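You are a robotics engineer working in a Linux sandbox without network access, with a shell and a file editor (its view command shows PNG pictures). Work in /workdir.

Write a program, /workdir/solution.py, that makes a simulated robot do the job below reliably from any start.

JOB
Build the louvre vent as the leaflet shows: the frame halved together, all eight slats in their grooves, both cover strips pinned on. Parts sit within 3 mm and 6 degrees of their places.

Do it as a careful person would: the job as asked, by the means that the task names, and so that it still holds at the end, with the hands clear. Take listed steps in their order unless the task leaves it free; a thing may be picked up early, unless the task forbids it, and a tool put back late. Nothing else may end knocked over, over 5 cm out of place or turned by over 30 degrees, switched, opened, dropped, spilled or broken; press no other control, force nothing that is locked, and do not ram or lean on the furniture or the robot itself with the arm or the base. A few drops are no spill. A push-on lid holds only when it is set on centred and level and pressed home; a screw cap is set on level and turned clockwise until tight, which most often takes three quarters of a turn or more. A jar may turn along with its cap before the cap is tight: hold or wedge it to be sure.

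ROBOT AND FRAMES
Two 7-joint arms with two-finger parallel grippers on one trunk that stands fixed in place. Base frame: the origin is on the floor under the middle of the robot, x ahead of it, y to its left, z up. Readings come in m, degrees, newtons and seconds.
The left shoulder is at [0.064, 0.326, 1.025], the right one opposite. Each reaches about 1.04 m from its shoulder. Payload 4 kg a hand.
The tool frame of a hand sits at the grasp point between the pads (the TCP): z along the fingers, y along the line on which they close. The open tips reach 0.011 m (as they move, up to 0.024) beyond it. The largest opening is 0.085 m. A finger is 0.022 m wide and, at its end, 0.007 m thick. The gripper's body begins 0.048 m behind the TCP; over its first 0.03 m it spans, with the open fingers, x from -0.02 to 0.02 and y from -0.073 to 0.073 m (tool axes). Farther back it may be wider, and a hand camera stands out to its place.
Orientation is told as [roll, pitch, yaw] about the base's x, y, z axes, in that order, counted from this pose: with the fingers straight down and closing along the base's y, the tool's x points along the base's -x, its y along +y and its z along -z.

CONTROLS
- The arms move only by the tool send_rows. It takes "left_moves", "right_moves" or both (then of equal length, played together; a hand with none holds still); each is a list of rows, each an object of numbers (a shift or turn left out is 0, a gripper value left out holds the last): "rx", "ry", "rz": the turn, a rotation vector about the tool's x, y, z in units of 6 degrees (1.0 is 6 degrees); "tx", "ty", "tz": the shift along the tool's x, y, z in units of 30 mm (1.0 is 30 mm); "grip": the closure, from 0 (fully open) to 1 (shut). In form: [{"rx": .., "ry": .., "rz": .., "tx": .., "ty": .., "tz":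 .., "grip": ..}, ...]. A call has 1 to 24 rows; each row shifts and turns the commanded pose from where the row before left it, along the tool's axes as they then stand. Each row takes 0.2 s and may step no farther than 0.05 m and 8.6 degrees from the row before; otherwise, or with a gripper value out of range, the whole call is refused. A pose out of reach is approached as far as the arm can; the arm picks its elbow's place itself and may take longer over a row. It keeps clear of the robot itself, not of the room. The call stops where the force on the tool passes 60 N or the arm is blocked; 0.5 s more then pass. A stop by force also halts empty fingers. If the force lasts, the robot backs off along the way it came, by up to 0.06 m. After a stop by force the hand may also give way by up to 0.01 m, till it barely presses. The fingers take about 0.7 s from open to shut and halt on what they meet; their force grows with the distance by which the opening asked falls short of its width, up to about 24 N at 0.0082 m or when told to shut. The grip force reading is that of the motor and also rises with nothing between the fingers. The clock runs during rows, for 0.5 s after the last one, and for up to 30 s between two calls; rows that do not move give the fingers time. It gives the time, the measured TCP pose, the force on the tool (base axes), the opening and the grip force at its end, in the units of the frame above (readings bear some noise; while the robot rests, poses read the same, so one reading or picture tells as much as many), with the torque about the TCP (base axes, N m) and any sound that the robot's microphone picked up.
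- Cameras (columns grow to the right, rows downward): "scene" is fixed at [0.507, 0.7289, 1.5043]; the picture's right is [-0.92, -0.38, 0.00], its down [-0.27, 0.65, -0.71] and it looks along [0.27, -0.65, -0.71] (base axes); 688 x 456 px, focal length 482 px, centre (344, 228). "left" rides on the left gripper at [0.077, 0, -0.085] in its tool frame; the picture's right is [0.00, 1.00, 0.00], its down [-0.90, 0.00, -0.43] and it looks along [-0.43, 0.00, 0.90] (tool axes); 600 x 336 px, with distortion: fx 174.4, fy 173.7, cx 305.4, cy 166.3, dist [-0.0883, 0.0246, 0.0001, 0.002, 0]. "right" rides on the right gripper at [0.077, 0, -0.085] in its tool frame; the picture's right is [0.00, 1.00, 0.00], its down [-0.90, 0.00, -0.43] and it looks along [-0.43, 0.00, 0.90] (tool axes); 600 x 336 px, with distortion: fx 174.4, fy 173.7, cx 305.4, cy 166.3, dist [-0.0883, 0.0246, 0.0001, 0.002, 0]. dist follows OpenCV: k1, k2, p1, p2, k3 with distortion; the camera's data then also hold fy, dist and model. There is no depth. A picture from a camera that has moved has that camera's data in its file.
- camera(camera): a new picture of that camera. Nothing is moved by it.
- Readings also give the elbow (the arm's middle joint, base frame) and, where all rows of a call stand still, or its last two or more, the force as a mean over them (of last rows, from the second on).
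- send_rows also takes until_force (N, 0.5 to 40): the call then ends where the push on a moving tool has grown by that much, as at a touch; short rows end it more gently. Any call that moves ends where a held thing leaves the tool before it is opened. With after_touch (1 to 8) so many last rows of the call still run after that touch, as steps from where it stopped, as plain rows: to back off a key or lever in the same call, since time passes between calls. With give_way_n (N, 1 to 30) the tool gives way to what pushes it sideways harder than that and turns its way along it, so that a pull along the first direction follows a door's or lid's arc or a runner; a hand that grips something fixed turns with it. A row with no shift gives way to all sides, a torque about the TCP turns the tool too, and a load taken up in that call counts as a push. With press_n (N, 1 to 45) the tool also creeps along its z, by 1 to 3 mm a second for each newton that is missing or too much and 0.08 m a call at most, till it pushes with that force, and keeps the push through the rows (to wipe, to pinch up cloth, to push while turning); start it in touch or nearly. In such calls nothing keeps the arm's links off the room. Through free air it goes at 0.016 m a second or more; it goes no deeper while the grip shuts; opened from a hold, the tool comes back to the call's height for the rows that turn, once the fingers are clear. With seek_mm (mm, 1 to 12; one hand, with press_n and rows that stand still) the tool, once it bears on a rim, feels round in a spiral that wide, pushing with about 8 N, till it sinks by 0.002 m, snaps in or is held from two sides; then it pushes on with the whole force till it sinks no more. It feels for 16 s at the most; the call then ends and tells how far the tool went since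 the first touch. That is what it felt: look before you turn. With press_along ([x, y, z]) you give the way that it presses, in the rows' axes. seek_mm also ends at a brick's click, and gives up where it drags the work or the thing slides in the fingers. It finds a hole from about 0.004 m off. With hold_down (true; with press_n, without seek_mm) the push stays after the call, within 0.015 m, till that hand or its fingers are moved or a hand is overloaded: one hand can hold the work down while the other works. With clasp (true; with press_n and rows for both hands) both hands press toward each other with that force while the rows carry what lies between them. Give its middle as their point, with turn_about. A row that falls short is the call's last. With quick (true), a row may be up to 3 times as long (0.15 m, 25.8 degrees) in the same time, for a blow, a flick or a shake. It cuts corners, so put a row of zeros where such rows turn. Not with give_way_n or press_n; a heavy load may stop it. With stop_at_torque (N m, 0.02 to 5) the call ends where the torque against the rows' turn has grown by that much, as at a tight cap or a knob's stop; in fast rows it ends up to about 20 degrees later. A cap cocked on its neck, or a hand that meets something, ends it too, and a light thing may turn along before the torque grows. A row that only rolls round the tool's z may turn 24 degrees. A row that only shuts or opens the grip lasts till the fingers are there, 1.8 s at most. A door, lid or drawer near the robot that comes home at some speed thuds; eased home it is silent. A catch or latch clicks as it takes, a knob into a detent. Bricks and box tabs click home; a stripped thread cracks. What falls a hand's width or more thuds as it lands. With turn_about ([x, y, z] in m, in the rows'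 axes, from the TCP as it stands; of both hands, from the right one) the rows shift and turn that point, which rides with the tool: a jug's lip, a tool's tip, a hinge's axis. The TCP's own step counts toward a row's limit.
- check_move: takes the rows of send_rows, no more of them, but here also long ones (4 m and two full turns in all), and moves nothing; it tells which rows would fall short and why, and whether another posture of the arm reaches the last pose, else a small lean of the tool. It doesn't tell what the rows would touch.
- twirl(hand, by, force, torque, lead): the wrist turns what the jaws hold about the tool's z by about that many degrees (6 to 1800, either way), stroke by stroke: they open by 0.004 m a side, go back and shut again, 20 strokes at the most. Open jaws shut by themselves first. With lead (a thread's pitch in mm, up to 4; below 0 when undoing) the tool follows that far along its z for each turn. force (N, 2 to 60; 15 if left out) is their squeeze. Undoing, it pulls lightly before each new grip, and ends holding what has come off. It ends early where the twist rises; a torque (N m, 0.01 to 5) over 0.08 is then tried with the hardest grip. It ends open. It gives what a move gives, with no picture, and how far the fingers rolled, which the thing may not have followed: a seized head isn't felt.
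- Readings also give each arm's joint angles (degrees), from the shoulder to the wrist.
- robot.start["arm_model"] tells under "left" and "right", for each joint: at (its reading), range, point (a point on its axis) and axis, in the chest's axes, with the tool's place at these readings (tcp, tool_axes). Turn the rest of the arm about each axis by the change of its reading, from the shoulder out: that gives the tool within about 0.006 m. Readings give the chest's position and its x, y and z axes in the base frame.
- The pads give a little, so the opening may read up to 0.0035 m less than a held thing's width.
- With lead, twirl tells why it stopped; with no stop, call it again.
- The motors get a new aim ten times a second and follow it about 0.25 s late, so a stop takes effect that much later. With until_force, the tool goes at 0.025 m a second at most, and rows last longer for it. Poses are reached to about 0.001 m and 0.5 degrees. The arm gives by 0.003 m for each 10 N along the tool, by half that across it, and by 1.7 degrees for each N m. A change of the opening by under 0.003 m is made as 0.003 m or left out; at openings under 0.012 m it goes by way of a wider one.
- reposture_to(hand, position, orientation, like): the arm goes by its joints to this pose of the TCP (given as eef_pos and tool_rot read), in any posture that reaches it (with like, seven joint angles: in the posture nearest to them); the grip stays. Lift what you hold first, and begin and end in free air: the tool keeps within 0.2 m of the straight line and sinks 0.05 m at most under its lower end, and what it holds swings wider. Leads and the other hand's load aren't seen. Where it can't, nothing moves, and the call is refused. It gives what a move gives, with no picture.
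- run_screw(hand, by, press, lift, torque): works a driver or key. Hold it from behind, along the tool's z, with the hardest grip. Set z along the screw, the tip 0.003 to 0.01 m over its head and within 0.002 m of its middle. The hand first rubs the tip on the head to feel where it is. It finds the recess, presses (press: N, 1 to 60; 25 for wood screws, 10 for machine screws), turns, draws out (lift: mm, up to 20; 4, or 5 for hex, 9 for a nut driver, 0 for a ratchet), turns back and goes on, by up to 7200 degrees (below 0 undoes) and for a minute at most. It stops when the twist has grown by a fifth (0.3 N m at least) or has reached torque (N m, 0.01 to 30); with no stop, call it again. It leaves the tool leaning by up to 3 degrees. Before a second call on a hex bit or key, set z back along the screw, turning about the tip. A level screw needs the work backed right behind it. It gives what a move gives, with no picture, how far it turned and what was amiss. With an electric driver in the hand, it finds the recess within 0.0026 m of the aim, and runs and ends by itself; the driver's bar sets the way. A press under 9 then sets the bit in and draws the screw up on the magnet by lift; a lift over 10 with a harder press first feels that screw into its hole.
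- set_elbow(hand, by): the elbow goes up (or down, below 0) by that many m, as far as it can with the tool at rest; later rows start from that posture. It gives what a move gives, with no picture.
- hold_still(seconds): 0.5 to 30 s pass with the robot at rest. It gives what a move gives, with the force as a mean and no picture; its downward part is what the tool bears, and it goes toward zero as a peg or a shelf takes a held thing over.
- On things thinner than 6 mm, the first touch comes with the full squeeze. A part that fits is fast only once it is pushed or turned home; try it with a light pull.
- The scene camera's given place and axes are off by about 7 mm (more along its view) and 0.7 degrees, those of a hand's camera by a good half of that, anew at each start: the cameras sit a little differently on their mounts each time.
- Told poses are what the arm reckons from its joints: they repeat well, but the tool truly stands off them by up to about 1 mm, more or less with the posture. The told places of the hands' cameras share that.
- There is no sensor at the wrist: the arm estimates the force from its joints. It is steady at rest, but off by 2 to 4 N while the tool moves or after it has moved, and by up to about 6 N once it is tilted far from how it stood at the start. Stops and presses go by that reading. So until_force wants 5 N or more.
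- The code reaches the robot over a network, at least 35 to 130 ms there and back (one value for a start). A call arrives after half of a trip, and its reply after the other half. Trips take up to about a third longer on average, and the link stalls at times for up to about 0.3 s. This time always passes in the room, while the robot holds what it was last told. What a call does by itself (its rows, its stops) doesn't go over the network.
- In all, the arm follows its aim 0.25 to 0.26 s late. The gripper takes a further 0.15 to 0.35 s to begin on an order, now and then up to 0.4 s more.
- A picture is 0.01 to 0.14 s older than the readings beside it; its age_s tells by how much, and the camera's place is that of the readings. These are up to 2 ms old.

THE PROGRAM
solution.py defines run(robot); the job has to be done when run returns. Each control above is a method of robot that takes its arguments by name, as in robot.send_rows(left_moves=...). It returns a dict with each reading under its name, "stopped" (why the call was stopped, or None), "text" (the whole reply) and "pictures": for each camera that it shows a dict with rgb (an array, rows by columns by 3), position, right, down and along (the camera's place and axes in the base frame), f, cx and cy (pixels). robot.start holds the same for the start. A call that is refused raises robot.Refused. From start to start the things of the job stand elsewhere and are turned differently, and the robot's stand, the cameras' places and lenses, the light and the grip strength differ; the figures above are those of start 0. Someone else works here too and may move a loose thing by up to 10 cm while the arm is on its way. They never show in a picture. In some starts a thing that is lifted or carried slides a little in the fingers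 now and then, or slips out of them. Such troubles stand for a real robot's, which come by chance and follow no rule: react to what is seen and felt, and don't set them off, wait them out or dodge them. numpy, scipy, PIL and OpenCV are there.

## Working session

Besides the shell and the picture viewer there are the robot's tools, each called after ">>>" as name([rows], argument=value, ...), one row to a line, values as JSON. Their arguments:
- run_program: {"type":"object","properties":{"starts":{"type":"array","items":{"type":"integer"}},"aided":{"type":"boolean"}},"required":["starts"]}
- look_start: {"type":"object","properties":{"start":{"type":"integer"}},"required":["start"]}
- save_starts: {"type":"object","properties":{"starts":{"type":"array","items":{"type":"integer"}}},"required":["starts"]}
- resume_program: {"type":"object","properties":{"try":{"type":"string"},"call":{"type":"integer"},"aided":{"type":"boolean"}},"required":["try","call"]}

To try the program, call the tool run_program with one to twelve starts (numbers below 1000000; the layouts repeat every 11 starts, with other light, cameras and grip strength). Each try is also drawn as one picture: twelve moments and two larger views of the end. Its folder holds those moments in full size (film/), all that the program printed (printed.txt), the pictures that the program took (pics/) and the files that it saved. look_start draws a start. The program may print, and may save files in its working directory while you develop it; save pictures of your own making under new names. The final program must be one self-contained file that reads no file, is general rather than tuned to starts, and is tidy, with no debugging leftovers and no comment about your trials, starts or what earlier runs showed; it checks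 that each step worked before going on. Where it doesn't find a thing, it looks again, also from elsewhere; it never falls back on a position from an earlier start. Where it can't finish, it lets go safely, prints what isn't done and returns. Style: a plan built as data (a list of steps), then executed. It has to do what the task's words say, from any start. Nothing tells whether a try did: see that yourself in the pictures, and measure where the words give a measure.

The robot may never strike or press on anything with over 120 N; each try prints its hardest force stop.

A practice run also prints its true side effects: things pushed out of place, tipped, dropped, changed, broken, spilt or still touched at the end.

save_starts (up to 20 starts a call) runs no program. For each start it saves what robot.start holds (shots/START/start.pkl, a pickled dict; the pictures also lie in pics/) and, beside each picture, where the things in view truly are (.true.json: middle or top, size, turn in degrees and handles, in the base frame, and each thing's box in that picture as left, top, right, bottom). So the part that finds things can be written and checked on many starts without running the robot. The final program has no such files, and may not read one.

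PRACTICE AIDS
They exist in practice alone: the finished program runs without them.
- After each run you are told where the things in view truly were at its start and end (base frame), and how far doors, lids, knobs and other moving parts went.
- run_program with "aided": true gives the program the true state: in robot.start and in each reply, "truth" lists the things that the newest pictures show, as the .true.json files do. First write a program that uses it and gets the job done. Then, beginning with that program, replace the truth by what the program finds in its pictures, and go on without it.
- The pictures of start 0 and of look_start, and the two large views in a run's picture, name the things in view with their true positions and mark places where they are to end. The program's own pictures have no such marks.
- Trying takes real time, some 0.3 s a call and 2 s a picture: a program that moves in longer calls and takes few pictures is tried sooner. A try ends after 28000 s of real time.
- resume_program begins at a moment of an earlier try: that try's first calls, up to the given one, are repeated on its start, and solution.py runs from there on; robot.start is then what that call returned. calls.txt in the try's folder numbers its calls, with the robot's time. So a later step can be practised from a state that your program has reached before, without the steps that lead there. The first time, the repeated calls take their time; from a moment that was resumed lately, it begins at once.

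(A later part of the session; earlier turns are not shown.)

```bash
cd /workdir; cat src/d_vision.py
```

```text
# ---------------------------------------------------------------- seeing

def finger_reach(width):
    """How far the finger tips stand beyond the tool's origin at an opening."""
    return 57.15 * np.sqrt(1 - (width / 114.3 - 0.103) ** 2) - 32.85


def gripper_outline(width):
    """The gripper as convex pieces, each a list of corners in the tool's axes."""
    pad, tip = width / 2, finger_reach(width)
    pieces = [(11, [(pad, tip), (pad + 7, tip), (pad + 7, tip - 38), (pad, tip - 38)]),
              (7, [(pad, tip - 7), (pad + 14, tip - 7), (pad + 14, tip - 50), (pad, tip - 50)]),
              (19, [(pad + 1, tip - 41), (pad + 14, tip - 41), (20, -80), (6, -80)]),
              (14, [(pad + 8, tip - 43), (pad + 30, tip - 43), (72, -88), (20, -88)]),
              (19, [(0, -54), (22, -60), (45, -85), (0, -90)])]
    return [[(x, side * y, z) for x in (-half, half) for y, z in corners] for half, corners in pieces for side in (-1, 1)]


class View:
    """A picture from a hand's camera."""

    def __init__(self, hand, picture):
        self.hand, self.tool, self.lens = hand, hand.pose, picture
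        self.image = cv2.GaussianBlur(picture['rgb'].astype(np.float32), (0, 0), 0.6)
        self.told = shift(*hand.pose[:3, 3])
        self.told[:3, :3] = camera_axes(picture)
        self.warp = np.eye(4)  # from the table's coordinates to those that the arm reckons in here
        self.free = np.full(self.image.shape[:2], 255, np.uint8)
        for piece in gripper_outline(hand.width):
            points = [np.add(a, b) / 2 for a, b in itertools.combinations_with_replacement(piece, 2)]
            pixels = self.project(carry(inv(self.camera) @ self.tool, points))
            cv2.fillConvexPoly(self.free, cv2.convexHull(pixels.astype(np.int32)), 0)
        self.free = cv2.erode(self.free, np.ones((2 * hand.margin + 1,) * 2, np.uint8))
        self.free = cv2.erode(self.free, np.ones((7, 7), np.uint8), borderValue=0)

    @property
    def camera(self):
        return self.told @ self.hand.eye

    def project(self, points):
        k1, k2, p1, p2, k3 = self.lens['dist']
        depth = np.maximum(points[..., 2], 0.35 * norm(points, axis=-1))
        x, y = points[..., 0] / depth, points[..., 1] / depth
        r = x * x + y * y
        scale = 1 + r * (k1 + r * (k2 + r * k3))
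        return np.stack([self.lens['f'] * (x * scale + 2 * p1 * x * y + p2 * (r + 2 * x * x)) + self.lens['cx'],
                         self.lens['fy'] * (y * scale + p1 * (r + 2 * y * y) + 2 * p2 * x * y) + self.lens['cy']], -1)

    def shows(self, pixels):
        return sample(self.free, pixels) == 255


def camera_axes(picture):
    return Rotation.from_matrix(np.array([picture['right'], picture['down'], picture['along']]).T).as_matrix()


def sample(image, pixels):
    grid = np.atleast_2d(pixels[..., 0]).astype(np.float32), np.atleast_2d(pixels[..., 1]).astype(np.float32)
    return cv2.remap(image, *grid, cv2.INTER_LINEAR).reshape(pixels.shape[:-1] + image.shape[2:])


def placed(view, part):
    """The part's pose as the view's arm reckons it."""
    return part.pose if part is view.hand.load else view.warp @ part.pose


def hidden(view, points, parts):
    """Which of the points lie behind one of the parts."""
    covered = np.zeros(len(points), bool)
    for part in parts:
        into = inv(placed(view, part))
        start = carry(into, points)
        way = carry(into, view.camera[:3, 3]) - start + 1e-9
        for low, high in part.shape.boxes:
            a, b = (low + 0.5 - start) / way, (high - 0.5 - start) / way
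            covered |= np.maximum(np.minimum(a, b).max(1), 0) < np.minimum(np.maximum(a, b).min(1), 1)
    return covered


class Match:
    """The edges of a part that a view should show, and where the picture has them."""

    def __init__(self, view, part, parts, reach):
        self.view, self.part = view, part
        edges, pose = part.shape.edges, placed(view, part)
        to_camera = inv(view.camera) @ pose
        points = carry(to_camera, edges[:, 0])
        keep = view.shows(view.project(points)) & (norm(points, axis=1) < 420)
        keep[keep] = ~hidden(view, carry(pose, edges[keep, 0]), parts)
        self.edges, points = edges[keep], points[keep]
        if not keep.any():
            return
        pixels = view.project(points)
        along, inward = (view.project(points + 0.1 * self.edges[:, k] @ to_camera[:3, :3].T) - pixels for k in (1, 2))
        along /= norm(along, axis=1, keepdims=True)
        normal = along[:, ::-1] * (1, -1)
        self.normal = normal * np.where((normal * inward).sum(1) < 0, -1, 1)[:, None]
        self.signed = self.edges[:, 2].any(1)
        steps = np.arange(-reach - 1.5, reach + 1.51, 0.5)
        spots = pixels[:, None] + steps[:, None] * self.normal[:, None]
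        profile = np.mean([sample(view.image, spots + k * along[:, None]) for k in (-0.8, 0, 0.8)], 0)
        slope = profile[:, 4:] - profile[:, :-4]
        slope = np.where(self.signed[:, None], slope @ part.shape.colour, 0.6 * norm(slope, axis=2))
        steps, rows = steps[2:-2], np.arange(len(pixels))
        peaks = (slope[:, 1:-1] >= slope[:, :-2]) & (slope[:, 1:-1] > slope[:, 2:])
        best = (peaks * slope[:, 1:-1] / (1 + (steps[1:-1] / reach) ** 2)).argmax(1)
        before, top, after = (slope[rows, best + k] for k in range(3))
        offset = steps[best + 1] + 0.25 * (before - after) / np.minimum(before - 2 * top + after, -1e-6)
        self.weight = peaks[rows, best] * np.clip(top / 10 - 0.5, 0, 1) * view.shows(spots[rows, best + 3])
        self.seen = pixels + np.clip(offset, -reach, reach)[:, None] * self.normal

    def misfit(self):
        """Pixel errors, the points in the camera's axes and how the errors grow as the points move."""
        points = carry(inv(self.view.camera) @ placed(self.view, self.part), self.edges[:, 0])
        error = lambda moved: ((self.view.project(moved) - self.seen) * self.normal).sum(1)
        errors = error(points)
        return errors, points, np.stack([error(points + 0.01 * step) - errors for step in np.eye(3)], 1) / 0.01


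# How freely a pose may change in a fit: along X, Y and Z and about them.
UNKNOWN = (30, 30, 0.01, 0.01, 0.01, 10)
STANDING = (3, 3, 0.01, 0.01, 0.01, 1.5)
STILL = (0.1, 0.1, 0.01, 0.01, 0.01, 0.03)
WARP = (0.4, 0.4, 0.4, 0.1, 0.1, 0.1)
EYE = (5, 5, 5, 0.7, 0.7, 0.7)


def fit(views, loose, parts, reaches=(6, 4, 2.5, 2), calibrate=False):
    """Moves parts, views and, if asked, the cameras' mounts until the parts' edges lie on those in the pictures.

    loose maps each part to be fitted to its freedom; parts are all that may hide something.
    Returns for each loose part the share of its edges found, lengthwise and crosswise, and their counts.
    """
    hands = list({view.hand: None for view in views}) if calibrate else []
    slots = {thing: slice(6 * i, 6 * i + 6) for i, thing in enumerate([*loose, *views, *hands])}
    spread = np.r_[np.ravel([*loose.values()] + [WARP] * len(views) + [EYE] * len(hands)), 0.3]
    total = np.zeros(len(spread))  # the last entry is how far bright faces bloom, in pixels
    for reach in reaches:
        matches = [Match(view, part, parts, reach) for view in views for part in loose]
        matches = [match for match in matches if len(match.edges)]
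        blocks, errors, weights = [np.zeros((0, len(spread)))], [[]], [[]]
        for match in matches:
            view, part = match.view, match.part
            error, points, gradient = match.misfit()
            block = np.zeros((len(error), len(spread)))
            movers = [(part, placed(view, part), 1)] + [(view.hand, view.camera, -1)] * calibrate
            movers += [(view, view.camera, 1)] * (part is not view.hand.load)
            for thing, frame, sign in movers:
                into = inv(frame) @ view.camera
                pull = sign * gradient @ into[:3, :3].T
                block[:, slots[thing]] = np.c_[pull, np.radians(np.cross(carry(into, points), pull))]
            block[:, -1] = -1.0 * match.signed
            blocks.append(block)
            errors.append(error + block[:, -1] * total[-1])
            weights.append(match.weight)
        jacobian, errors, weights = np.vstack(blocks), np.concatenate(errors), np.concatenate(weights)
        step = np.zeros(len(spread))
        for scale in reach * np.geomspace(0.6, 0.2, 8):
            trust = jacobian.T * weights / (1 + ((errors + jacobian @ step) / scale) ** 2) / max(0.5, scale) ** 2
            step = -np.linalg.solve(trust @ jacobian + np.diag(spread ** -2.0), trust @ errors + total / spread ** 2)
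        total += step
        for part in loose:
            part.pose = part.pose @ twist(step[slots[part]])
        for view in views:
            view.warp = view.camera @ twist(step[slots[view]]) @ inv(view.camera) @ view.warp
        for hand in hands:
            hand.eye = hand.eye @ twist(step[slots[hand]])
    tally = {part: np.zeros((2, 2)) for part in loose}
    for match in matches:
        good = (match.weight > 0.3) & (abs(match.misfit()[0]) < 1.0)
        lengthwise = abs(match.edges[:, 1, match.part.shape.size.argmax()]) > 0.75
        tally[match.part] += [[(good & group).sum(), group.sum()] for group in (lengthwise, ~lengthwise)]
    return tally


CELL = 2.0
AREA = (470, 1050, -600, 600)  # the part of the table that is searched: x from, x to, y from, y to


def top_view(views, z):
    """The plane at height z in colours relative to the table's, and which cells of it were seen."""
    x, y = np.meshgrid(np.arange(*AREA[:2], CELL), np.arange(*AREA[2:], CELL), indexing='ij')
    plane = np.stack([x, y, np.full_like(x, z)], -1)
    total, weights = np.zeros((*x.shape, 3)), np.full(x.shape, 1e-12)
    for view in views:
        points = carry(inv(view.camera), plane)
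        pixels = view.project(points)
        steep = (view.camera[2, 3] - z) / norm(points, axis=-1)
        weight = view.shows(pixels) * (steep > 0.45) * steep ** 8
        colours = sample(view.image, pixels)
        table = (weight > 0) & (x > 530) & (x < 830) & (abs(y) < 520)
        if table.any():
            total += weight[..., None] * colours / np.median(colours[table], 0)
            weights += weight
    return (total / weights[..., None]).astype(np.float32), (weights > 1e-9).astype(np.float32)


def find_bars(views, shape, z, row=(0,), headings=range(-45, 46, 3)):
    """Poses at which the shape's top, or a row of them side by side, shows at height z, the likeliest first."""
    colours, seen = top_view(views, z)
    soft = cv2.blur(colours, (3, 3))
    tinted = (soft[..., 0] > 1.09 * soft[..., 1]) == (shape.colour is RED)
    layers = (colours @ shape.colour / shape.colour.sum()).astype(np.float32), seen, tinted.astype(np.float32)
    long = shape.size[:2].argmax()
    length, half = shape.size[long], shape.size[1 - long] / 2 / CELL
    spots = np.arange(-(length // 2 // CELL) - 12, length // 2 // CELL + 13) * CELL
    solid = np.any([(low[long] < spots) & (spots < high[long]) for low, high in shape.boxes if high[2] == shape.size[2]], 0)
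    side = int(np.hypot(*seen.shape))
    along = lambda image, kernel: cv2.filter2D(image, -1, (kernel / kernel.sum())[:, None], borderType=cv2.BORDER_CONSTANT)
    best, best_heading = np.zeros(seen.shape, np.float32), np.zeros(seen.shape)
    for angle in headings:
        warp = cv2.getRotationMatrix2D((seen.shape[1] / 2, seen.shape[0] / 2), -angle - 90 * long, 1)
        warp[:, 2] += (side - seen.shape[1]) / 2, (side - seen.shape[0]) / 2
        image, known, tint = (cv2.blur(cv2.warpAffine(layer, warp, (side, side)), (3, 3)) for layer in layers)
        inner, outer = max(round(half - 3), 0), round(half + 3)
        rise = np.minimum(*(np.roll(image, way * inner, 1) - np.roll(image, way * outer, 1) for way in (-1, 1)))
        known = (cv2.blur(known, (2 * outer + 1, 1)) > 0.99).astype(np.float32)
        bar = known * tint * np.tanh(np.maximum(rise, 0) / 0.3)
        score = along(bar, solid) / np.maximum(along(known, solid), 0.85) - 0.4 * along(bar, ~solid)
        score = np.mean([np.roll(score, round(offset / CELL), 1) for offset in row], 0)
        score = cv2.warpAffine(score, warp, seen.shape[::-1], flags=cv2.WARP_INVERSE_MAP | cv2.INTER_LINEAR)
        best_heading[score > best] = angle
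        best = np.maximum(best, score)
    peaks = np.argwhere((best == cv2.dilate(best, np.ones((9, 9)))) & (best > 0.3))
    return [shift(AREA[0] + CELL * i, AREA[2] + CELL * j, z - shape.size[2]) @ turn('z', best_heading[i, j])
            for i, j in sorted(peaks, key=lambda peak: -best[tuple(peak)])]


def table_edge(views, z):
    """The x at which the table begins in front of the robot; the floor and the table's trim are bluer than its top."""
    colours, seen = top_view(views, z)
    band = slice(int((-200 - AREA[2]) / CELL), int((200 - AREA[2]) / CELL))
    off = (colours[:70, band, 2] > 1.2 * colours[:70, band, 0]) | (seen[:70, band] == 0)
    return AREA[0] + CELL * (np.nonzero(np.r_[1, off.mean(1)] > 0.3)[0].max())
```

```bash
cd /workdir; cat src/e_hand.py src/f_job.py
```

```text
# ---------------------------------------------------------------- hands

SHOULDER = {'left': (60, 330, 1025), 'right': (60, -330, 1025)}
WRIST = 309.0        # from the tool's origin back to the wrist
REACH = 700.0        # from shoulder to wrist, with some to spare
JITTER = np.diag(np.square([0.33] * 3 + [0.16] * 3))  # of the arm about its commanded pose


def stretch(name, tool):
    return norm(carry(tool, (0, 0, -WRIST)) - SHOULDER[name])


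class Hand:
    """One arm with its gripper and camera. Goals are given in the table's coordinates."""

    def __init__(self, robot, name):
        self.robot, self.name = robot, name
        self.load, self.grip = None, None  # the held part and its pose in the tool's axes
        self.warp, self.margin = np.eye(4), 12
        self.read(robot.start, anchor=True)
        picture = robot.start['pictures'][name]
        self.eye = shift(*(1000 * np.array(picture['position']) - self.pose[:3, 3]) @ camera_axes(picture))

    def read(self, reply, anchor=False):
        value = lambda key: np.array(reply[f'{self.name}_{key}'], float)
        self.pose = shift(*1000 * value('eef_pos')) @ turn('xyz', value('tool_rot')) @ DOWN
        self.width, self.force = 1000 * value('width'), value('contact_force')
        if anchor:
            self.aim, self.doubt = self.pose, JITTER
        if self.load:
            self.load.pose = self.pose @ self.grip

    @property
    def at(self):
        """The commanded pose."""
        return inv(self.warp) @ self.aim

    @property
    def load_at(self):
        """Where the held part is."""
        return inv(self.warp) @ self.load.pose

    def view(self):
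        return View(self, self.robot.camera(camera=self.name)['pictures'][self.name])

    def reposture(self, goal, like):
        angles = Rotation.from_matrix((goal @ DOWN)[:3, :3]).as_euler('xyz', degrees=True)
        self.read(self.robot.reposture_to(hand=self.name, position=(goal[:3, 3] / 1000).tolist(),
                                          orientation=angles.tolist(), like=list(like)), anchor=True)

    def send(self, rows, **options):
        reply = self.robot.send_rows(**{f'{self.name}_moves': rows}, **options)
        self.read(reply, anchor=bool(reply['stopped']))
        return reply['stopped']

    def fingers(self, opening):
        self.send([{'grip': 1 - opening / 85}])

    def move(self, *goals, opening=None, pace=45.0, contact=False, **options):
        """Goes through the goals at pace mm a row. Returns why the arm stopped early, if it did."""
        poses = [self.aim]
        for goal in goals:
            start, goal = poses[-1], self.warp @ goal
            way = untwist(inv(start) @ goal)
            count = int(max(norm(way[:3]) / pace, norm(way[3:]) / 8)) + 1
            poses += [blend(start, goal, (index + 1) / count) for index in range(count)]
        rows = [dict(zip(('tx', 'ty', 'tz', 'rx', 'ry', 'rz'), (untwist(inv(a) @ b) / [30, 30, 30, 6, 6, 6]).tolist()))
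                for a, b in zip(poses, poses[1:])]
        if opening is not None:
            rows[0]['grip'] = 1 - opening / 85
        for first in range(0, len(rows), 24):
            stopped = self.send(rows[first:first + 24], **options)
            if stopped:
                return stopped
        self.follow(poses[-1], contact)
        return None

    def follow(self, aim, contact):
        """Rows add to a commanded pose that is never told, so it is filtered from the readings in free air."""
        back = inv(aim) @ self.aim
        spread = np.kron(np.eye(2), back[:3, :3])
        spread[:3, 3:] = np.radians(np.cross(back[:3, 3], back[:3, :3].T).T)
        self.aim, self.doubt = aim, spread @ self.doubt @ spread.T + 0.02 * JITTER
        if not contact:
            error = untwist(inv(aim) @ self.pose)
            if error @ np.linalg.solve(self.doubt + JITTER, error) > 40:
                self.aim, self.doubt = self.pose, JITTER
            else:
                gain = self.doubt @ inv(self.doubt + JITTER)
                self.aim, self.doubt = aim @ twist(gain @ error), self.doubt - gain @ self.doubt

    def bring(self, *poses, **options):
        """Moves the held part through the poses."""
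        return self.move(*(pose @ inv(self.grip) for pose in poses), **options)


# ---------------------------------------------------------------- the job

HOME = {'left': (shift(480, 360, 1020) @ stance(20), (-27, 26, -60, 79, 22, 88, 135)),
        'right': (shift(480, -400, 1020) @ stance(-60), (-15, 18, -25, 90, 8, 75, 115))}
# Where the hands look from: x, y, height over the table, yaw, lean, roll.
SURVEY = {'right': [(660, -130, 210, 0, 12, 0), (700, -250, 140, -20, 30, 15), (690, -380, 200, -90, 0, 12),
                    (720, -260, 130, -170, -25, 0), (690, -70, 160, -90, -20, 15)],
          'left': [(660, 290, 210, 0, 12, 0), (680, 390, 190, 90, 0, -12), (720, 330, 120, 10, 28, -15),
                   (660, 60, 130, -10, 25, 35)]}
RACK_FLOOR = 7.5


def grasp(shape, x, y, depth, yaw, lean):
    """A tool pose in a part's axes with the finger tips that deep under its top."""
    return shift(x, y, shape.size[2] - depth) @ stance(yaw, lean) @ shift(z=-24)


END_GRASP = grasp(END, -15, 0, 20, 0, 28)
SLAT_GRASP = grasp(SLAT, -20, 0, 12, 0, 28)


def seat(groove):
    """A seated slat's pose in the vent's axes."""
    return shift(0, SLAT_ROW[groove], 24.2) @ turn('x', SLANT) @ shift(z=-21)


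class Job:
    def __init__(self, robot):
        self.robot = robot
        self.left, self.right = Hand(robot, 'left'), Hand(robot, 'right')
        self.table = 740.0  # a first guess; the survey measures it
        self.far, self.near = Part('far side', FAR_SIDE), Part('near side', NEAR_SIDE)
        self.ends = [Part(f'end {i + 1}', END) for i in range(2)]
        self.slats = [Part(f'slat {i + 1}', SLAT) for i in range(8)]
        self.strips = [Part(f'cover strip {i + 1}', STRIP) for i in range(2)]
        self.pins = [Part(f'pin {i + 1}', PIN) for i in range(4)]
        self.block = Part('pin block', BLOCK)
        self.parts = [self.far, self.near, *self.ends, *self.slats, *self.strips, *self.pins, self.block]
        self.site = None

    # ------------------------------------------------------------ finding things

    def survey(self):
        """Finds all parts and the true places of the hands' cameras."""
        for hand in (self.right, self.left):
            hand.reposture(*HOME[hand.name])
        views = []
        for hand in (self.right, self.left):
            for x, y, z, *angles in SURVEY[hand.name]:
                hand.move(shift(x, y, self.table + z) @ stance(*angles), opening=0)
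                views.append(hand.view())
            self.park(hand)
        boards = [part for part in self.parts if part.shape is not PIN]
        flat = [self.far, self.near, *self.ends, *self.strips]
        for reaches, freedom in (((12, 9, 6, 4, 2.5, 2), (30, 30, 10, 0.01, 0.01, 10)), ((5, 3, 2, 2), UNKNOWN)):
            for view in views:
                view.warp = np.eye(4)
            self.identify(views)
            tally = fit(views, dict.fromkeys(boards, freedom), self.parts, reaches, calibrate=True)
            self.table = np.mean([part.pose[2, 3] for part in flat])
        for part in boards:
            if not confirmed(tally[part]):
                raise Trouble(f'the {part.name} was not found')
        self.stand_pins()
        self.site = self.choose_site(table_edge(views, self.table))
        self.left.margin = self.right.margin = 4

    def identify(self, views):
        found = []

        def take(shape, top, count, order, **options):
            poses = []
            for pose in find_bars(views, shape, self.table + top, **options):
                if len(poses) < count and all(clearance(shape, pose, other) > -4 for other in found):
                    poses.append(pose)
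                    found.append(Part('', shape, pose))
            if len(poses) < count:
                raise Trouble('not all parts were found')
            return sorted(poses, key=lambda pose: -pose[order, 3])

        self.far.pose, self.near.pose = take(FAR_SIDE, HEIGHT, 2, 0)
        self.ends[0].pose, self.ends[1].pose = take(END, HEIGHT, 2, 1)
        self.strips[0].pose, self.strips[1].pose = take(STRIP, 12, 2, 1, headings=range(-135, -44, 3))
        rack, = take(SLAT, RACK_FLOOR + 42, 1, 1, row=SLAT_ROW)
        for slat, y in zip(self.slats, SLAT_ROW):
            slat.pose = rack @ shift(y=y)
        self.block.pose, = take(BLOCK, 20, 1, 1)
        self.stand_pins()

    def stand_pins(self):
        for pin, y in zip(self.pins, PIN_ROW):
            pin.pose = self.block.pose @ shift(0, y, 10)

    def choose_site(self, edge):
        """A free place for the vent at which both arms reach all that they have to."""
        things = [*self.ends, *self.strips, self.slats[0], self.block]

        def cost(site):
            room = min(clearance(FRAME, site, thing) for thing in things)
            front = carry(site, [(-104, -164, 0), (-104, 164, 0)])[:, 0].min() - edge
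            reach = max(stretch('left', site @ seat(0) @ shift(z=55) @ SLAT_GRASP),
                        stretch('right', site @ shift(0, JOINT_Y, 55) @ END_GRASP))
            return reach + 5 * max(0, 25 - room) + 5 * max(0, 10 - front) + 0.5 * abs(heading(site))

        return min((shift(x, y, self.table) @ turn('z', angle) for x in range(620, 711, 10)
                    for y in range(-40, 51, 10) for angle in range(-21, 4, 3)), key=cost)

    def look(self, hand, *parts, freedom=STANDING, reaches=(6, 4, 2.5, 2)):
        """Measures the parts and the hand's load in a new picture. Returns those that were not where expected."""
        view = hand.view()
        loose = dict.fromkeys(parts, freedom)
        if hand.load:
            pinched_in_x = abs(hand.grip[1, 0]) > 0.7
            loose[hand.load] = (0.4, 4, 4, 4, 0.4, 0.4) if pinched_in_x else (4, 0.4, 4, 0.4, 4, 0.4)
        before = {part: part.pose for part in loose}
        tally = fit([view], loose, self.parts, reaches)
        missed = [part for part in loose if not confirmed(tally[part])]
        for part in missed:
            part.pose = before[part]
        hand.warp = view.warp
        if hand.load:
            hand.grip = inv(hand.pose) @ hand.load.pose
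        self.note(view, loose, before, tally)
        return missed

    def note(self, *args):
        pass

    # ------------------------------------------------------------ handling things

    def park(self, hand):
        self.travel(hand, HOME[hand.name][0])

    def travel(self, hand, goal, **options):
        """Goes to the goal over everything that stands on the table."""
        raised = lambda pose: shift(z=max(0, self.table + 125 - pose[2, 3])) @ pose
        if hand.move(raised(hand.at), raised(goal), goal, **options):
            raise Trouble(f'the {hand.name} arm was stopped on its way')

    def pick(self, hand, part, hold, opening, tilt=np.eye(4)):
        """Takes the part with the tool at hold, in the part's axes."""
        tool = lambda rise: part.pose @ tilt @ shift(z=rise) @ hold
        self.travel(hand, tool(55), opening=opening)
        if self.look(hand, part):
            raise Trouble(f'the {part.name} is not where it was')
        hand.move(tool(30))
        if hand.move(tool(0), until_force=10):
            raise Trouble(f'the fingers met something at the {part.name}')
        hand.fingers(0)
        if abs(hand.width - part.shape.size[:2].min() + 1) > 3:
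            raise Trouble(f'the {part.name} was not caught')
        hand.load, hand.grip = part, inv(hold)

    def release(self, hand, opening):
        part = hand.load
        part.pose, hand.load = hand.load_at, None
        hand.fingers(opening)

    def level(self, pose, z=0.0):
        """The pose set upright at a height over the table."""
        return shift(*pose[:2, 3], self.table + z) @ turn('z', heading(pose))

    # ------------------------------------------------------------ the sides

    def move_side(self, side, goal, beside=()):
        """Carries a side, just clear of the table, to the pose that goal() gives."""
        hand = self.right
        for y, roll in [(-20, 0), (-50, 0)] + [(-60, roll) for roll in range(4, 29, 2)]:
            hold = grasp(side.shape, 0, y, 24 - roll / 4, -90, -24)
            tilt = shift(-10) @ turn('y', -roll) @ shift(10)
            if stretch('right', side.pose @ tilt @ shift(z=55) @ hold) < REACH + 10:
                break
        self.pick(hand, side, hold, 40 + roll, tilt)
        hand.bring(shift(z=6) @ side.pose @ tilt if 0 else shift(z=6) @ hand.at @ hand.grip, pace=10)
        hand.bring(shift(z=6) @ goal(), pace=20)
        self.look(hand, *beside)
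        hand.bring(shift(z=3) @ goal(), pace=10)
        hand.bring(shift(z=-0.7) @ goal(), pace=3, contact=True)
        self.release(hand, 40)
        side.pose = self.level(side.pose)
        hand.move(shift(z=50) @ hand.at)
        self.look(hand, side, *beside)

    def lay_far_side(self):
        goal = self.site @ shift(JOINT_X)
        if min(clearance(FAR_SIDE, blend(self.far.pose, goal, share), self.near) for share in (0, 0.5, 1)) < 45:
            self.move_side(self.near, lambda: self.site @ shift(-JOINT_X))
        self.move_side(self.far, lambda: goal)

    def lay_near_side(self):
        self.move_side(self.near, lambda: self.far.pose @ shift(-2 * JOINT_X), [self.far])


def confirmed(tally):
    """Whether a fit found enough of a part's lengthwise and crosswise edges."""
    (long_found, long_shown), (cross_found, cross_shown) = tally
    return long_found >= max(6, 0.6 * long_shown) and cross_found >= 0.5 * cross_shown
```

```bash
cd /workdir; cat dev/hooks.py dev/exp1.py dev/exp2.py build.sh fits.py mont.py dev/lib.py dev/data.py dev/t5.py; ls runs runs/008_start0 | head -80
```

```text
# ================================================================ development hooks
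import sys, pickle, os, time, traceback
sys.path.insert(0,'/workdir/dev')
from logbot import LogBot
np.set_printoptions(precision=2,suppress=True,linewidth=200)
def draw(view,parts,loose,scale=1.5,reach=2):
    im=(255*(view.lens['rgb']/255.)**.75).astype(np.uint8)[...,::-1];im=cv2.resize(im,None,fx=scale,fy=scale,interpolation=cv2.INTER_CUBIC)
    c,_=cv2.findContours(cv2.resize(view.free,None,fx=scale,fy=scale,interpolation=0),cv2.RETR_LIST,cv2.CHAIN_APPROX_NONE);cv2.drawContours(im,c,-1,(255,128,0),1)
    for p in loose:
        m=Match(view,p,parts,reach)
        if not len(m.edges):continue
        e,P,_=m.misfit();uv=view.project(P)
        for u,w,ee in zip(uv,m.weight,e):
            cv2.circle(im,tuple(((u+.5)*scale*8-4).astype(int)),9,(0,255,0) if w>.3 and abs(ee)<1 else (0,0,255),-1,cv2.LINE_AA,3)
    return im[::-1,::-1].copy()
def log(*a):
    with open('dev.txt','a') as f:print(*a,file=f)
class Dev(Job):
    def note(self,view,loose,before,tally):
        n=self.robot.n
        cv2.imwrite(f'fit{n:04d}.jpg',draw(view,self.parts,loose))
        log(f'[{n}] look',view.hand.name,'warp',untwist(inv(view.camera)@view.warp@view.camera))
        for p in loose:log('      ',p.name,'HELD' if p is view.hand.load else '',untwist(inv(before[p])@p.pose),tally[p].astype(int).tolist(),'' if confirmed(tally[p]) else 'MISSED')
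    def state(self):
        ref=lambda v:('@',v.name) if isinstance(v,Part) else [ref(x) for x in v] if isinstance(v,list) else v
        return dict(parts={p.name:{k:v for k,v in vars(p).items() if k!='shape'} for p in self.parts},
            job={k:ref(v) for k,v in vars(self).items() if k not in('robot','left','right')},
            hands={h.name:{k:ref(v) for k,v in vars(h).items() if k!='robot'} for h in(self.left,self.right)})
    def save(self,tag=''):
        n=self.robot.n;pickle.dump(self.state(),open(f'state{n:04d}.pkl','wb'));log(f'[{n}] ==== {tag}')
    def restore(self,path):
        s=pickle.load(open(path,'rb'));P={p.name:p for p in self.parts}
        de=lambda v:P[v[1]] if isinstance(v,tuple) and len(v)==2 and isinstance(v[0],str) and v[0]=='@' else [de(x) for x in v] if isinstance(v,list) else v
        for n,d in s['parts'].items():vars(P[n]).update(d)
        vars(self).update({k:de(v) for k,v in s['job'].items()})
        for h in(self.left,self.right):vars(h).update({k:de(v) for k,v in s['hands'][h.name].items()})
        self.robot.n=int(path[-8:-4])
def resumed(robot,path):
    robot=LogBot(robot);st=dict(robot.start);st['pictures']=pickle.load(open('/workdir/shots/0/start.pkl','rb'))['pictures']
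    r=pickle.load(open('/workdir/shots/0/start.pkl','rb'));r.update(st);robot.start=r
    j=Dev(robot);j.restore(path);return j
_move=Hand.move
def _logged(self,*goals,**kw):
    s=_move(self,*goals,**kw)
    log(f'[{self.robot.n}]   move',self.name,self.pose[:3,3].round(1),'err',untwist(inv(self.warp@goals[-1])@self.pose),'F',self.force,'w %.1f'%self.width,'st %d'%stretch(self.name,self.pose),s or '')
    return s
Hand.move=_logged
def run(robot):
    j=Dev(LogBot(robot));j.survey();log('table',j.table,'site',j.site[:3,3],heading(j.site));j.save('survey')
    j.lay_far_side();j.save('far');j.lay_near_side();j.save('near');log('rel',untwist(inv(j.far.pose@shift(-160))@j.near.pose))
    h=j.right;e=j.ends[0];j.pick(h,e,END_GRASP,30);h.bring(shift(z=60)@h.at@h.grip,pace=20)
    j.travel(h,j.far.pose@shift(-80,140,52)@END_GRASP,pace=30);j.look(h,j.far,j.near);j.save('end held')
def run(robot):
    j=resumed(robot,'/workdir/runs/008_start0/state0056.pkl');h=j.right;e=j.ends[0]
    s=pickle.load(open('/workdir/runs/008_start0/state0048.pkl','rb'));j.far.pose=s['parts']['far side']['pose'];j.near.pose=s['parts']['near side']['pose']
    j.look(h,j.far,j.near,freedom=STILL)
    def joint():
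        a,b=carry(j.far.pose,(0,140,0)),carry(j.near.pose,(0,140,0));return shift(*(a+b)/2)@turn('z',np.degrees(np.arctan2(*(a-b)[1::-1]))),norm(a-b)
    for dx,dy in((0,0),(0,0),(1,0),(0,1),(-1,0),(0,-1),(0.6,0.6)):
        g,d=joint();h.bring(g@shift(dx,dy,47),pace=10);a=untwist(inv(g)@h.load_at)
        st=h.bring(g@shift(dx,dy,-1),pace=4,until_force=12,contact=True)
        log('TRIAL',dx,dy,'spacing %.2f'%d,a,'->',untwist(inv(g)@h.load_at),h.force,st)
        h.move(shift(z=52-(inv(g)@h.load_at)[2,3])@h.at,pace=10);j.look(h,j.far,j.near,freedom=(1,1,.01,.01,.01,.3))
#!/bin/bash
# build.sh [experiment file]
cd /workdir
if [ -n "$1" ]; then cat src/[a-z]_*.py dev/hooks.py $1 > solution.py; else cat src/[a-z]_*.py > solution.py; fi
python -c "import solution"
import sys,glob,cv2,numpy as np
run=sorted(glob.glob(f'/workdir/runs/{sys.argv[1]}*'))[-1]
ims=[]
for n in sys.argv[2:]:
    im=cv2.imread(f'{run}/fit{int(n):04d}.jpg');cv2.putText(im,n,(5,20),0,.7,(0,255,255),2);ims.append(im)
if len(ims)%2 and len(ims)>1:ims.append(ims[0]*0)
cv2.imwrite('/workdir/v/a.png',np.vstack([np.hstack(ims[i:i+2]) for i in range(0,len(ims),2)]))
import cv2,numpy as np,sys
def mont(files,out,cols=2,scale=1.0,flip=True):
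    ims=[]
    for f in files:
        im=cv2.imread(f)
        if flip and 'scene' not in f: im=im[::-1,::-1].copy()
        im=cv2.resize(im,None,fx=scale,fy=scale,interpolation=cv2.INTER_CUBIC)
        cv2.putText(im,f.split('/')[-1],(5,15),0,0.5,(0,255,255),1)
        ims.append(im)
    h=max(i.shape[0] for i in ims); w=max(i.shape[1] for i in ims)
    ims=[cv2.copyMakeBorder(i,0,h-i.shape[0],0,w-i.shape[1],0) for i in ims]
    while len(ims)%cols: ims.append(ims[0]*0)
    cv2.imwrite(out,np.vstack([np.hstack(ims[i:i+cols]) for i in range(0,len(ims),cols)]))
if __name__=='__main__':
    mont(sys.argv[4:],sys.argv[1],int(sys.argv[2]),float(sys.argv[3]))
import glob
exec(''.join(open(f).read() for f in sorted(glob.glob('/workdir/src/[a-z]_*.py'))))
from data import *
class Fake:
    def __init__(s,start):s.start=start
def load_views(run):
    s,S=shots(run);H={h:Hand(Fake(s),h) for h in('left','right')};V=[]
    for h,p,r in S:
        H[h].read(r);V.append(View(H[h],p))
    return H,V
def draw(view,parts,loose=None,scale=2,reach=2):
    im=(255*(view.lens['rgb']/255.)**.75).astype(np.uint8)[...,::-1];im=cv2.resize(im,None,fx=scale,fy=scale,interpolation=cv2.INTER_CUBIC)
    c,_=cv2.findContours(cv2.resize(view.free,None,fx=scale,fy=scale,interpolation=0),cv2.RETR_LIST,cv2.CHAIN_APPROX_NONE);cv2.drawContours(im,c,-1,(255,128,0),1)
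    for p in loose or parts:
        m=Match(view,p,parts,reach)
        if not len(m.edges):continue
        e,P,_=m.misfit();uv=view.project(P)
        for u,w,ee in zip(uv,m.weight,e):
            cv2.circle(im,tuple(((u+.5)*scale*8-4).astype(int)),9,(0,255,0) if w>.3 and abs(ee)<1 else (0,0,255),-1,cv2.LINE_AA,3)
    return im[::-1,::-1].copy()
def tile(ims,cols,out='/workdir/v/a.png'):
    ims=list(ims)
    while len(ims)%cols:ims.append(ims[0]*0)
    cv2.imwrite(out,np.vstack([np.hstack(ims[i:i+cols]) for i in range(0,len(ims),cols)]))
import sys,json,glob,re,pickle,numpy as np,cv2
sys.path.insert(0,'/workdir/dev')
from logbot import load
np.set_printoptions(precision=2,suppress=True,linewidth=220)
def truth(start):
    T={}
    for c in('scene','left','right'):
        for t in json.load(open(f'/workdir/shots/{start if start<20 else start%11}/pics/000_{c}.true.json'))['things']:
            T[(t['name'],tuple(t['centre']))]=t
    return list(T.values())
def shots(run):
    """(hand, picture, last reading) of each camera call"""
    L=load(run+'/log.pkl');last=L[0][2];out=[]
    for n,kw,r in L[1:]:
        if n=='note':continue
        if 'left_eef_pos' in r:last=r
        if n=='camera':out.append((kw['camera'],r['pictures'][kw['camera']],last))
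    return L[0][2],out
SURV=sorted(glob.glob('/workdir/runs/00[67]_*'),key=lambda s:int(s.split('start')[1])%11)
from lib import *
SH={'far vent side':FAR_SIDE,'near vent side':NEAR_SIDE,'vent end':END,'cover strip':STRIP,'louvre slat':SLAT,'block':BLOCK}
def get(i):
    run,eyes,warps,P=pickle.load(open('/workdir/dev/surv.pkl','rb'))[i];H,V=load_views(run)
    for h in H:H[h].eye=eyes[h]
    for v,w in zip(V,warps):v.warp=w
    return H,V,[Part(n,SH[n],p) for n,p in P]
if __name__=='__main__':
  for i in range(11):
    H,V,parts=get(i);b=parts[-1]
    pins=[Part('pin',PIN,b.pose@shift(0,y,10)) for y in PIN_ROW]
    res=[]
    for w in(46,48,50):
      for l in(150,152,154):
        b2=Part('b',Shape((w,l,20),YELLOW,outline(rectangle(w/2,-l/2,l/2),20)),b.pose);ws=[v.warp for v in V]
        q=fit(V,{p:STANDING for p in parts[:-1]+[b2]},parts[:-1]+[b2]+pins,(3,2))[b2];res.append(q[:,0].sum()/q[:,1].sum())
    e0={h:H[h].eye for h in H}
    for v in V:v.warp=np.eye(4)
    fit(V,{p:(30,30,10,.01,.01,10) for p in parts},parts+pins,(3,2,2),calibrate=True)
    print(i,np.array(res),np.array([p.pose[2,3]-740 for p in parts]),*[untwist(inv(e0[h])@H[h].eye)[:3] for h in H])
runs:
002_start0
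003_start0
004_start0
005_start0
006_start10
006_start3
007_start0
007_start1
007_start13
007_start18
007_start19
007_start4
007_start5
007_start6
007_start9
008_start0
009_start0

runs/008_start0:
calls.txt
dev.txt
film
film.png
fit0024.jpg
fit0030.jpg
fit0035.jpg
fit0037.jpg
fit0043.jpg
fit0048.jpg
fit0050.jpg
fit0056.jpg
log.pkl
pics
printed.txt
solution.py
state0022.pkl
state0035.pkl
state0048.pkl
state0056.pkl
```

View /workdir/start0/pics/000_scene.png

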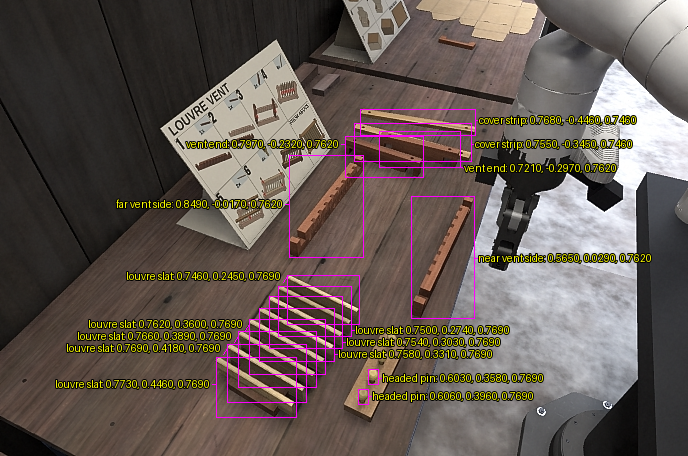

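```bash
cd /workdir; python fits.py 008 43 48 50 56; cat runs/008_start0/dev.txt | tail -60; cat dev/logbot.py
```

```text
[3]   move right [ 661.1 -131.2  950.4] err [-1.16 -1.2  -0.16  0.12  0.    0.1 ] F [-0.5  0.9 -1.3] w 0.0 st 616 
[5]   move right [ 699.6 -249.3  880.1] err [ 0.55  0.53 -0.27  0.05  0.06 -0.26] F [-1.2  0.7 -1.9] w 0.0 st 489 
[7]   move right [ 690.3 -379.5  940. ] err [ 0.5   0.29  0.06 -0.1  -0.06 -0.22] F [-0.4  1.  -0.6] w 0.0 st 607 
[9]   move right [ 720.7 -260.   869.7] err [ 0.5   0.12  0.56 -0.14  0.2   0.09] F [-0.3 -0.3 -0.8] w 0.0 st 547 
[11]   move right [689.7 -70.  900. ] err [ 0.03 -0.29 -0.07  0.02 -0.08 -0.04] F [-2.  -0.5 -0.3] w 0.0 st 596 
[13]   move right [ 479.9 -399.6 1020.7] err [ 0.4   0.11 -0.7   0.    0.1  -0.1 ] F [-0.1  0.7 -1.1] w 0.0 st 523 
[14]   move left [660.6 289.9 949.3] err [-0.44 -0.1   0.81  0.1   0.3  -0.  ] F [0.  0.  0.4] w 0.0 st 585 
[16]   move left [680.5 389.8 930.8] err [ 0.2  -0.66 -0.68 -0.1  -0.04 -0.2 ] F [-0.1 -0.6  0.5] w 0.0 st 597 
[18]   move left [720.  329.2 859.9] err [ 0.26 -0.74  0.2  -0.07 -0.21  0.1 ] F [1.2 0.2 0.2] w 0.0 st 515 
[20]   move left [661.   60.5 870.4] err [-0.79  0.78  0.43  0.13  0.14 -0.1 ] F [ 0.   0.5 -0.6] w 0.0 st 606 
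[22]   move left [ 479.8  360.7 1019.8] err [-0.05  0.73  0.2   0.2  -0.1   0.  ] F [ 1.3  0.  -0.2] w 0.0 st 518 
table 740.4373959590681 site [650.    40.   740.44] -6.000000000000001
[22] ==== survey
[23]   move right [819.6 -83.7 839.7] err [ 0.53 -0.46  0.78 -0.14  0.01 -0.22] F [-0.9  1.2 -0.1] w 54.0 st 700 
[24] look right warp [ 0.12  0.02 -0.48 -0.03  0.03 -0.01]
       far side  [-0.11 -0.6   0.   -0.    0.   -0.02] [[116, 116], [53, 53]] 
[25]   move right [826.1 -85.2 816.1] err [ 0.1   0.15  0.61 -0.11  0.04 -0.22] F [-1.7 -0.3 -1.5] w 54.0 st 704 
[26]   move right [832.3 -86.3 786.9] err [-0.51 -0.86  0.16 -0.11  0.04 -0.22] F [-2.  -0.1 -1.1] w 54.0 st 707 
[28]   move right [833.2 -85.6 792.7] err [ 0.11  0.13  0.76  0.1  -0.28 -0.1 ] F [-1.9 -0.4 -3.4] w 19.9 st 710 
[29]   move right [722.3 -37.8 792.8] err [ 0.22 -0.03 -0.43 -0.05 -0.07 -0.26] F [-0.8  0.8 -1.1] w 19.9 st 672 
[30] look right warp [ 0.  0. -0.  0.  0. -0.]
       far side HELD [ 0.15  0.09 -1.06 -0.07  0.08 -0.21] [[62, 62], [26, 26]] 
[31]   move right [722.2 -37.9 789.4] err [-0.19 -0.09  0.38  0.01 -0.17 -0.05] F [-1.5  1.1 -1.1] w 19.9 st 672 
[32]   move right [722.6 -37.6 787.4] err [ 0.81  0.28 -1.03 -0.09 -0.17 -0.05] F [-1.2  0.7  2. ] w 19.9 st 671 
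[34]   move right [722.4 -37.3 835.8] err [ 0.41  0.05  0.55 -0.09 -0.17 -0.05] F [-0.5  0.9  0.7] w 40.4 st 676 
[35] look right warp [ 0.   -0.   -0.13 -0.04  0.   -0.  ]
       far side  [ 0.11  0.3   0.   -0.   -0.    0.11] [[113, 113], [53, 53]] 
[35] ==== far
[36]   move right [563.2  -0.2 838.2] err [ 0.82  0.11 -0.41 -0.06 -0.15  0.13] F [-1.2 -0.1 -0.4] w 40.4 st 543 
[37] look right warp [-0.    0.02 -0.46 -0.04  0.    0.  ]
       near side  [-0.22 -0.59  0.   -0.   -0.   -0.08] [[108, 108], [52, 52]] 
[38]   move right [562.9  -1.2 812.8] err [ 0.15  0.14  0.12  0.08 -0.16  0.06] F [-1.6  0.6 -0.5] w 40.4 st 539 
[39]   move right [563.5  -1.2 782.7] err [ 0.16  0.74  0.23 -0.02 -0.16  0.06] F [0.  0.3 0.5] w 40.4 st 536 
[41]   move right [562.8  -1.3 788.3] err [-0.17 -0.07  0.47  0.09 -0.24  0.05] F [-0.5  0.8 -2.3] w 19.9 st 537 
[42]   move right [568.2  19.1 788.6] err [ 0.27  0.3   0.37 -0.1   0.44  0.02] F [-1.2 -0.2 -1.3] w 19.9 st 544 
[43] look right warp [-0.    0.01 -0.3  -0.09  0.14  0.  ]
       far side  [-0.12 -0.43  0.   -0.   -0.    0.05] [[98, 98], [39, 42]] 
       near side HELD [ 0.13  0.57 -1.05  0.82  0.07  0.11] [[51, 54], [21, 22]] 
[44]   move right [568.   18.7 786.8] err [ 0.37  0.2   0.58  0.05  0.   -0.04] F [-1.3 -0.2 -1.2] w 19.9 st 546 
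[45]   move right [568.5  18.6 783.9] err [ 0.64  0.7  -0.17  0.05  0.2  -0.04] F [-1.   0.4  0.9] w 19.9 st 546 
[47]   move right [567.7  17.9 833.8] err [-0.18  0.1  -0.41  0.01  0.2   0.06] F [-1.2  1.3 -1.1] w 40.8 st 551 
[48] look right warp [ 0.01  0.02 -0.33 -0.05  0.05  0.  ]
       near side  [ 0.07 -0.5   0.    0.    0.   -0.  ] [[104, 104], [47, 47]] 
       far side  [ 0.24  0.34  0.   -0.   -0.    0.  ] [[96, 96], [40, 41]] 
[48] ==== near
rel [ 0.49 -0.16  0.    0.    0.    0.05]
[49]   move right [ 771.1 -229.2  842.2] err [-0.71 -0.07 -0.55 -0.05 -0.25 -0.18] F [-0.8 -0.4 -1.4] w 29.5 st 583 
[50] look right warp [ 0.01  0.04 -0.03 -0.01  0.    0.  ]
       end 1  [-0.18  0.38  0.   -0.   -0.   -0.2 ] [[64, 82], [19, 22]] 
[51]   move right [ 770.7 -227.8  815.2] err [ 0.14  0.72  0.48 -0.28 -0.09  0.23] F [-0.4  0.  -1.5] w 29.5 st 580 
[52]   move right [ 769.9 -228.5  785.2] err [ 0.78 -0.05  0.14 -0.28  0.01  0.23] F [ 0.   1.1 -0.7] w 29.5 st 577 
[54]   move right [ 770.7 -228.9  845.3] err [-0.21 -0.34  0.37 -0.24 -0.    0.19] F [-0.2  0.6 -3.2] w 19.9 st 584 
[55]   move right [639.3 181.4 836.2] err [ 0.08 -0.57  1.61 -0.16  0.01 -0.11] F [-0.8  0.9 -1.7] w 19.9 st 687 
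[56] look right warp [ 0.03  0.27 -0.26  0.02 -0.05 -0.06]
       far side  [-2.15  0.71 -0.    0.   -0.    0.03] [[87, 95], [39, 57]] 
       near side  [-0.59  0.71  0.   -0.    0.   -0.08] [[75, 76], [35, 35]] 
       end 1 HELD [ 0.35  0.23  0.73 -0.18  0.05  0.06] [[24, 30], [19, 22]] 
[56] ==== end held
"""Development wrapper: records every call and reply."""
import pickle, time
class LogBot:
    def __init__(self, robot):
        self._r = robot; self.start = robot.start; self.Refused = robot.Refused
        self.f = open('log.pkl', 'wb'); pickle.dump(('start', {}, dict(robot.start)), self.f); self.n = 0
    def note(self, tag, data):
        pickle.dump(('note', tag, data), self.f); self.f.flush()
    def __getattr__(self, name):
        fn = getattr(self._r, name)
        def call(**kw):
            r = fn(**kw); self.n += 1
            pickle.dump((name, kw, dict(r)), self.f); self.f.flush()
            return r
        return call
def load(path):
    out = []
    with open(path, 'rb') as f:
        while True:
            try: out.append(pickle.load(f))
            except EOFError: return out
```

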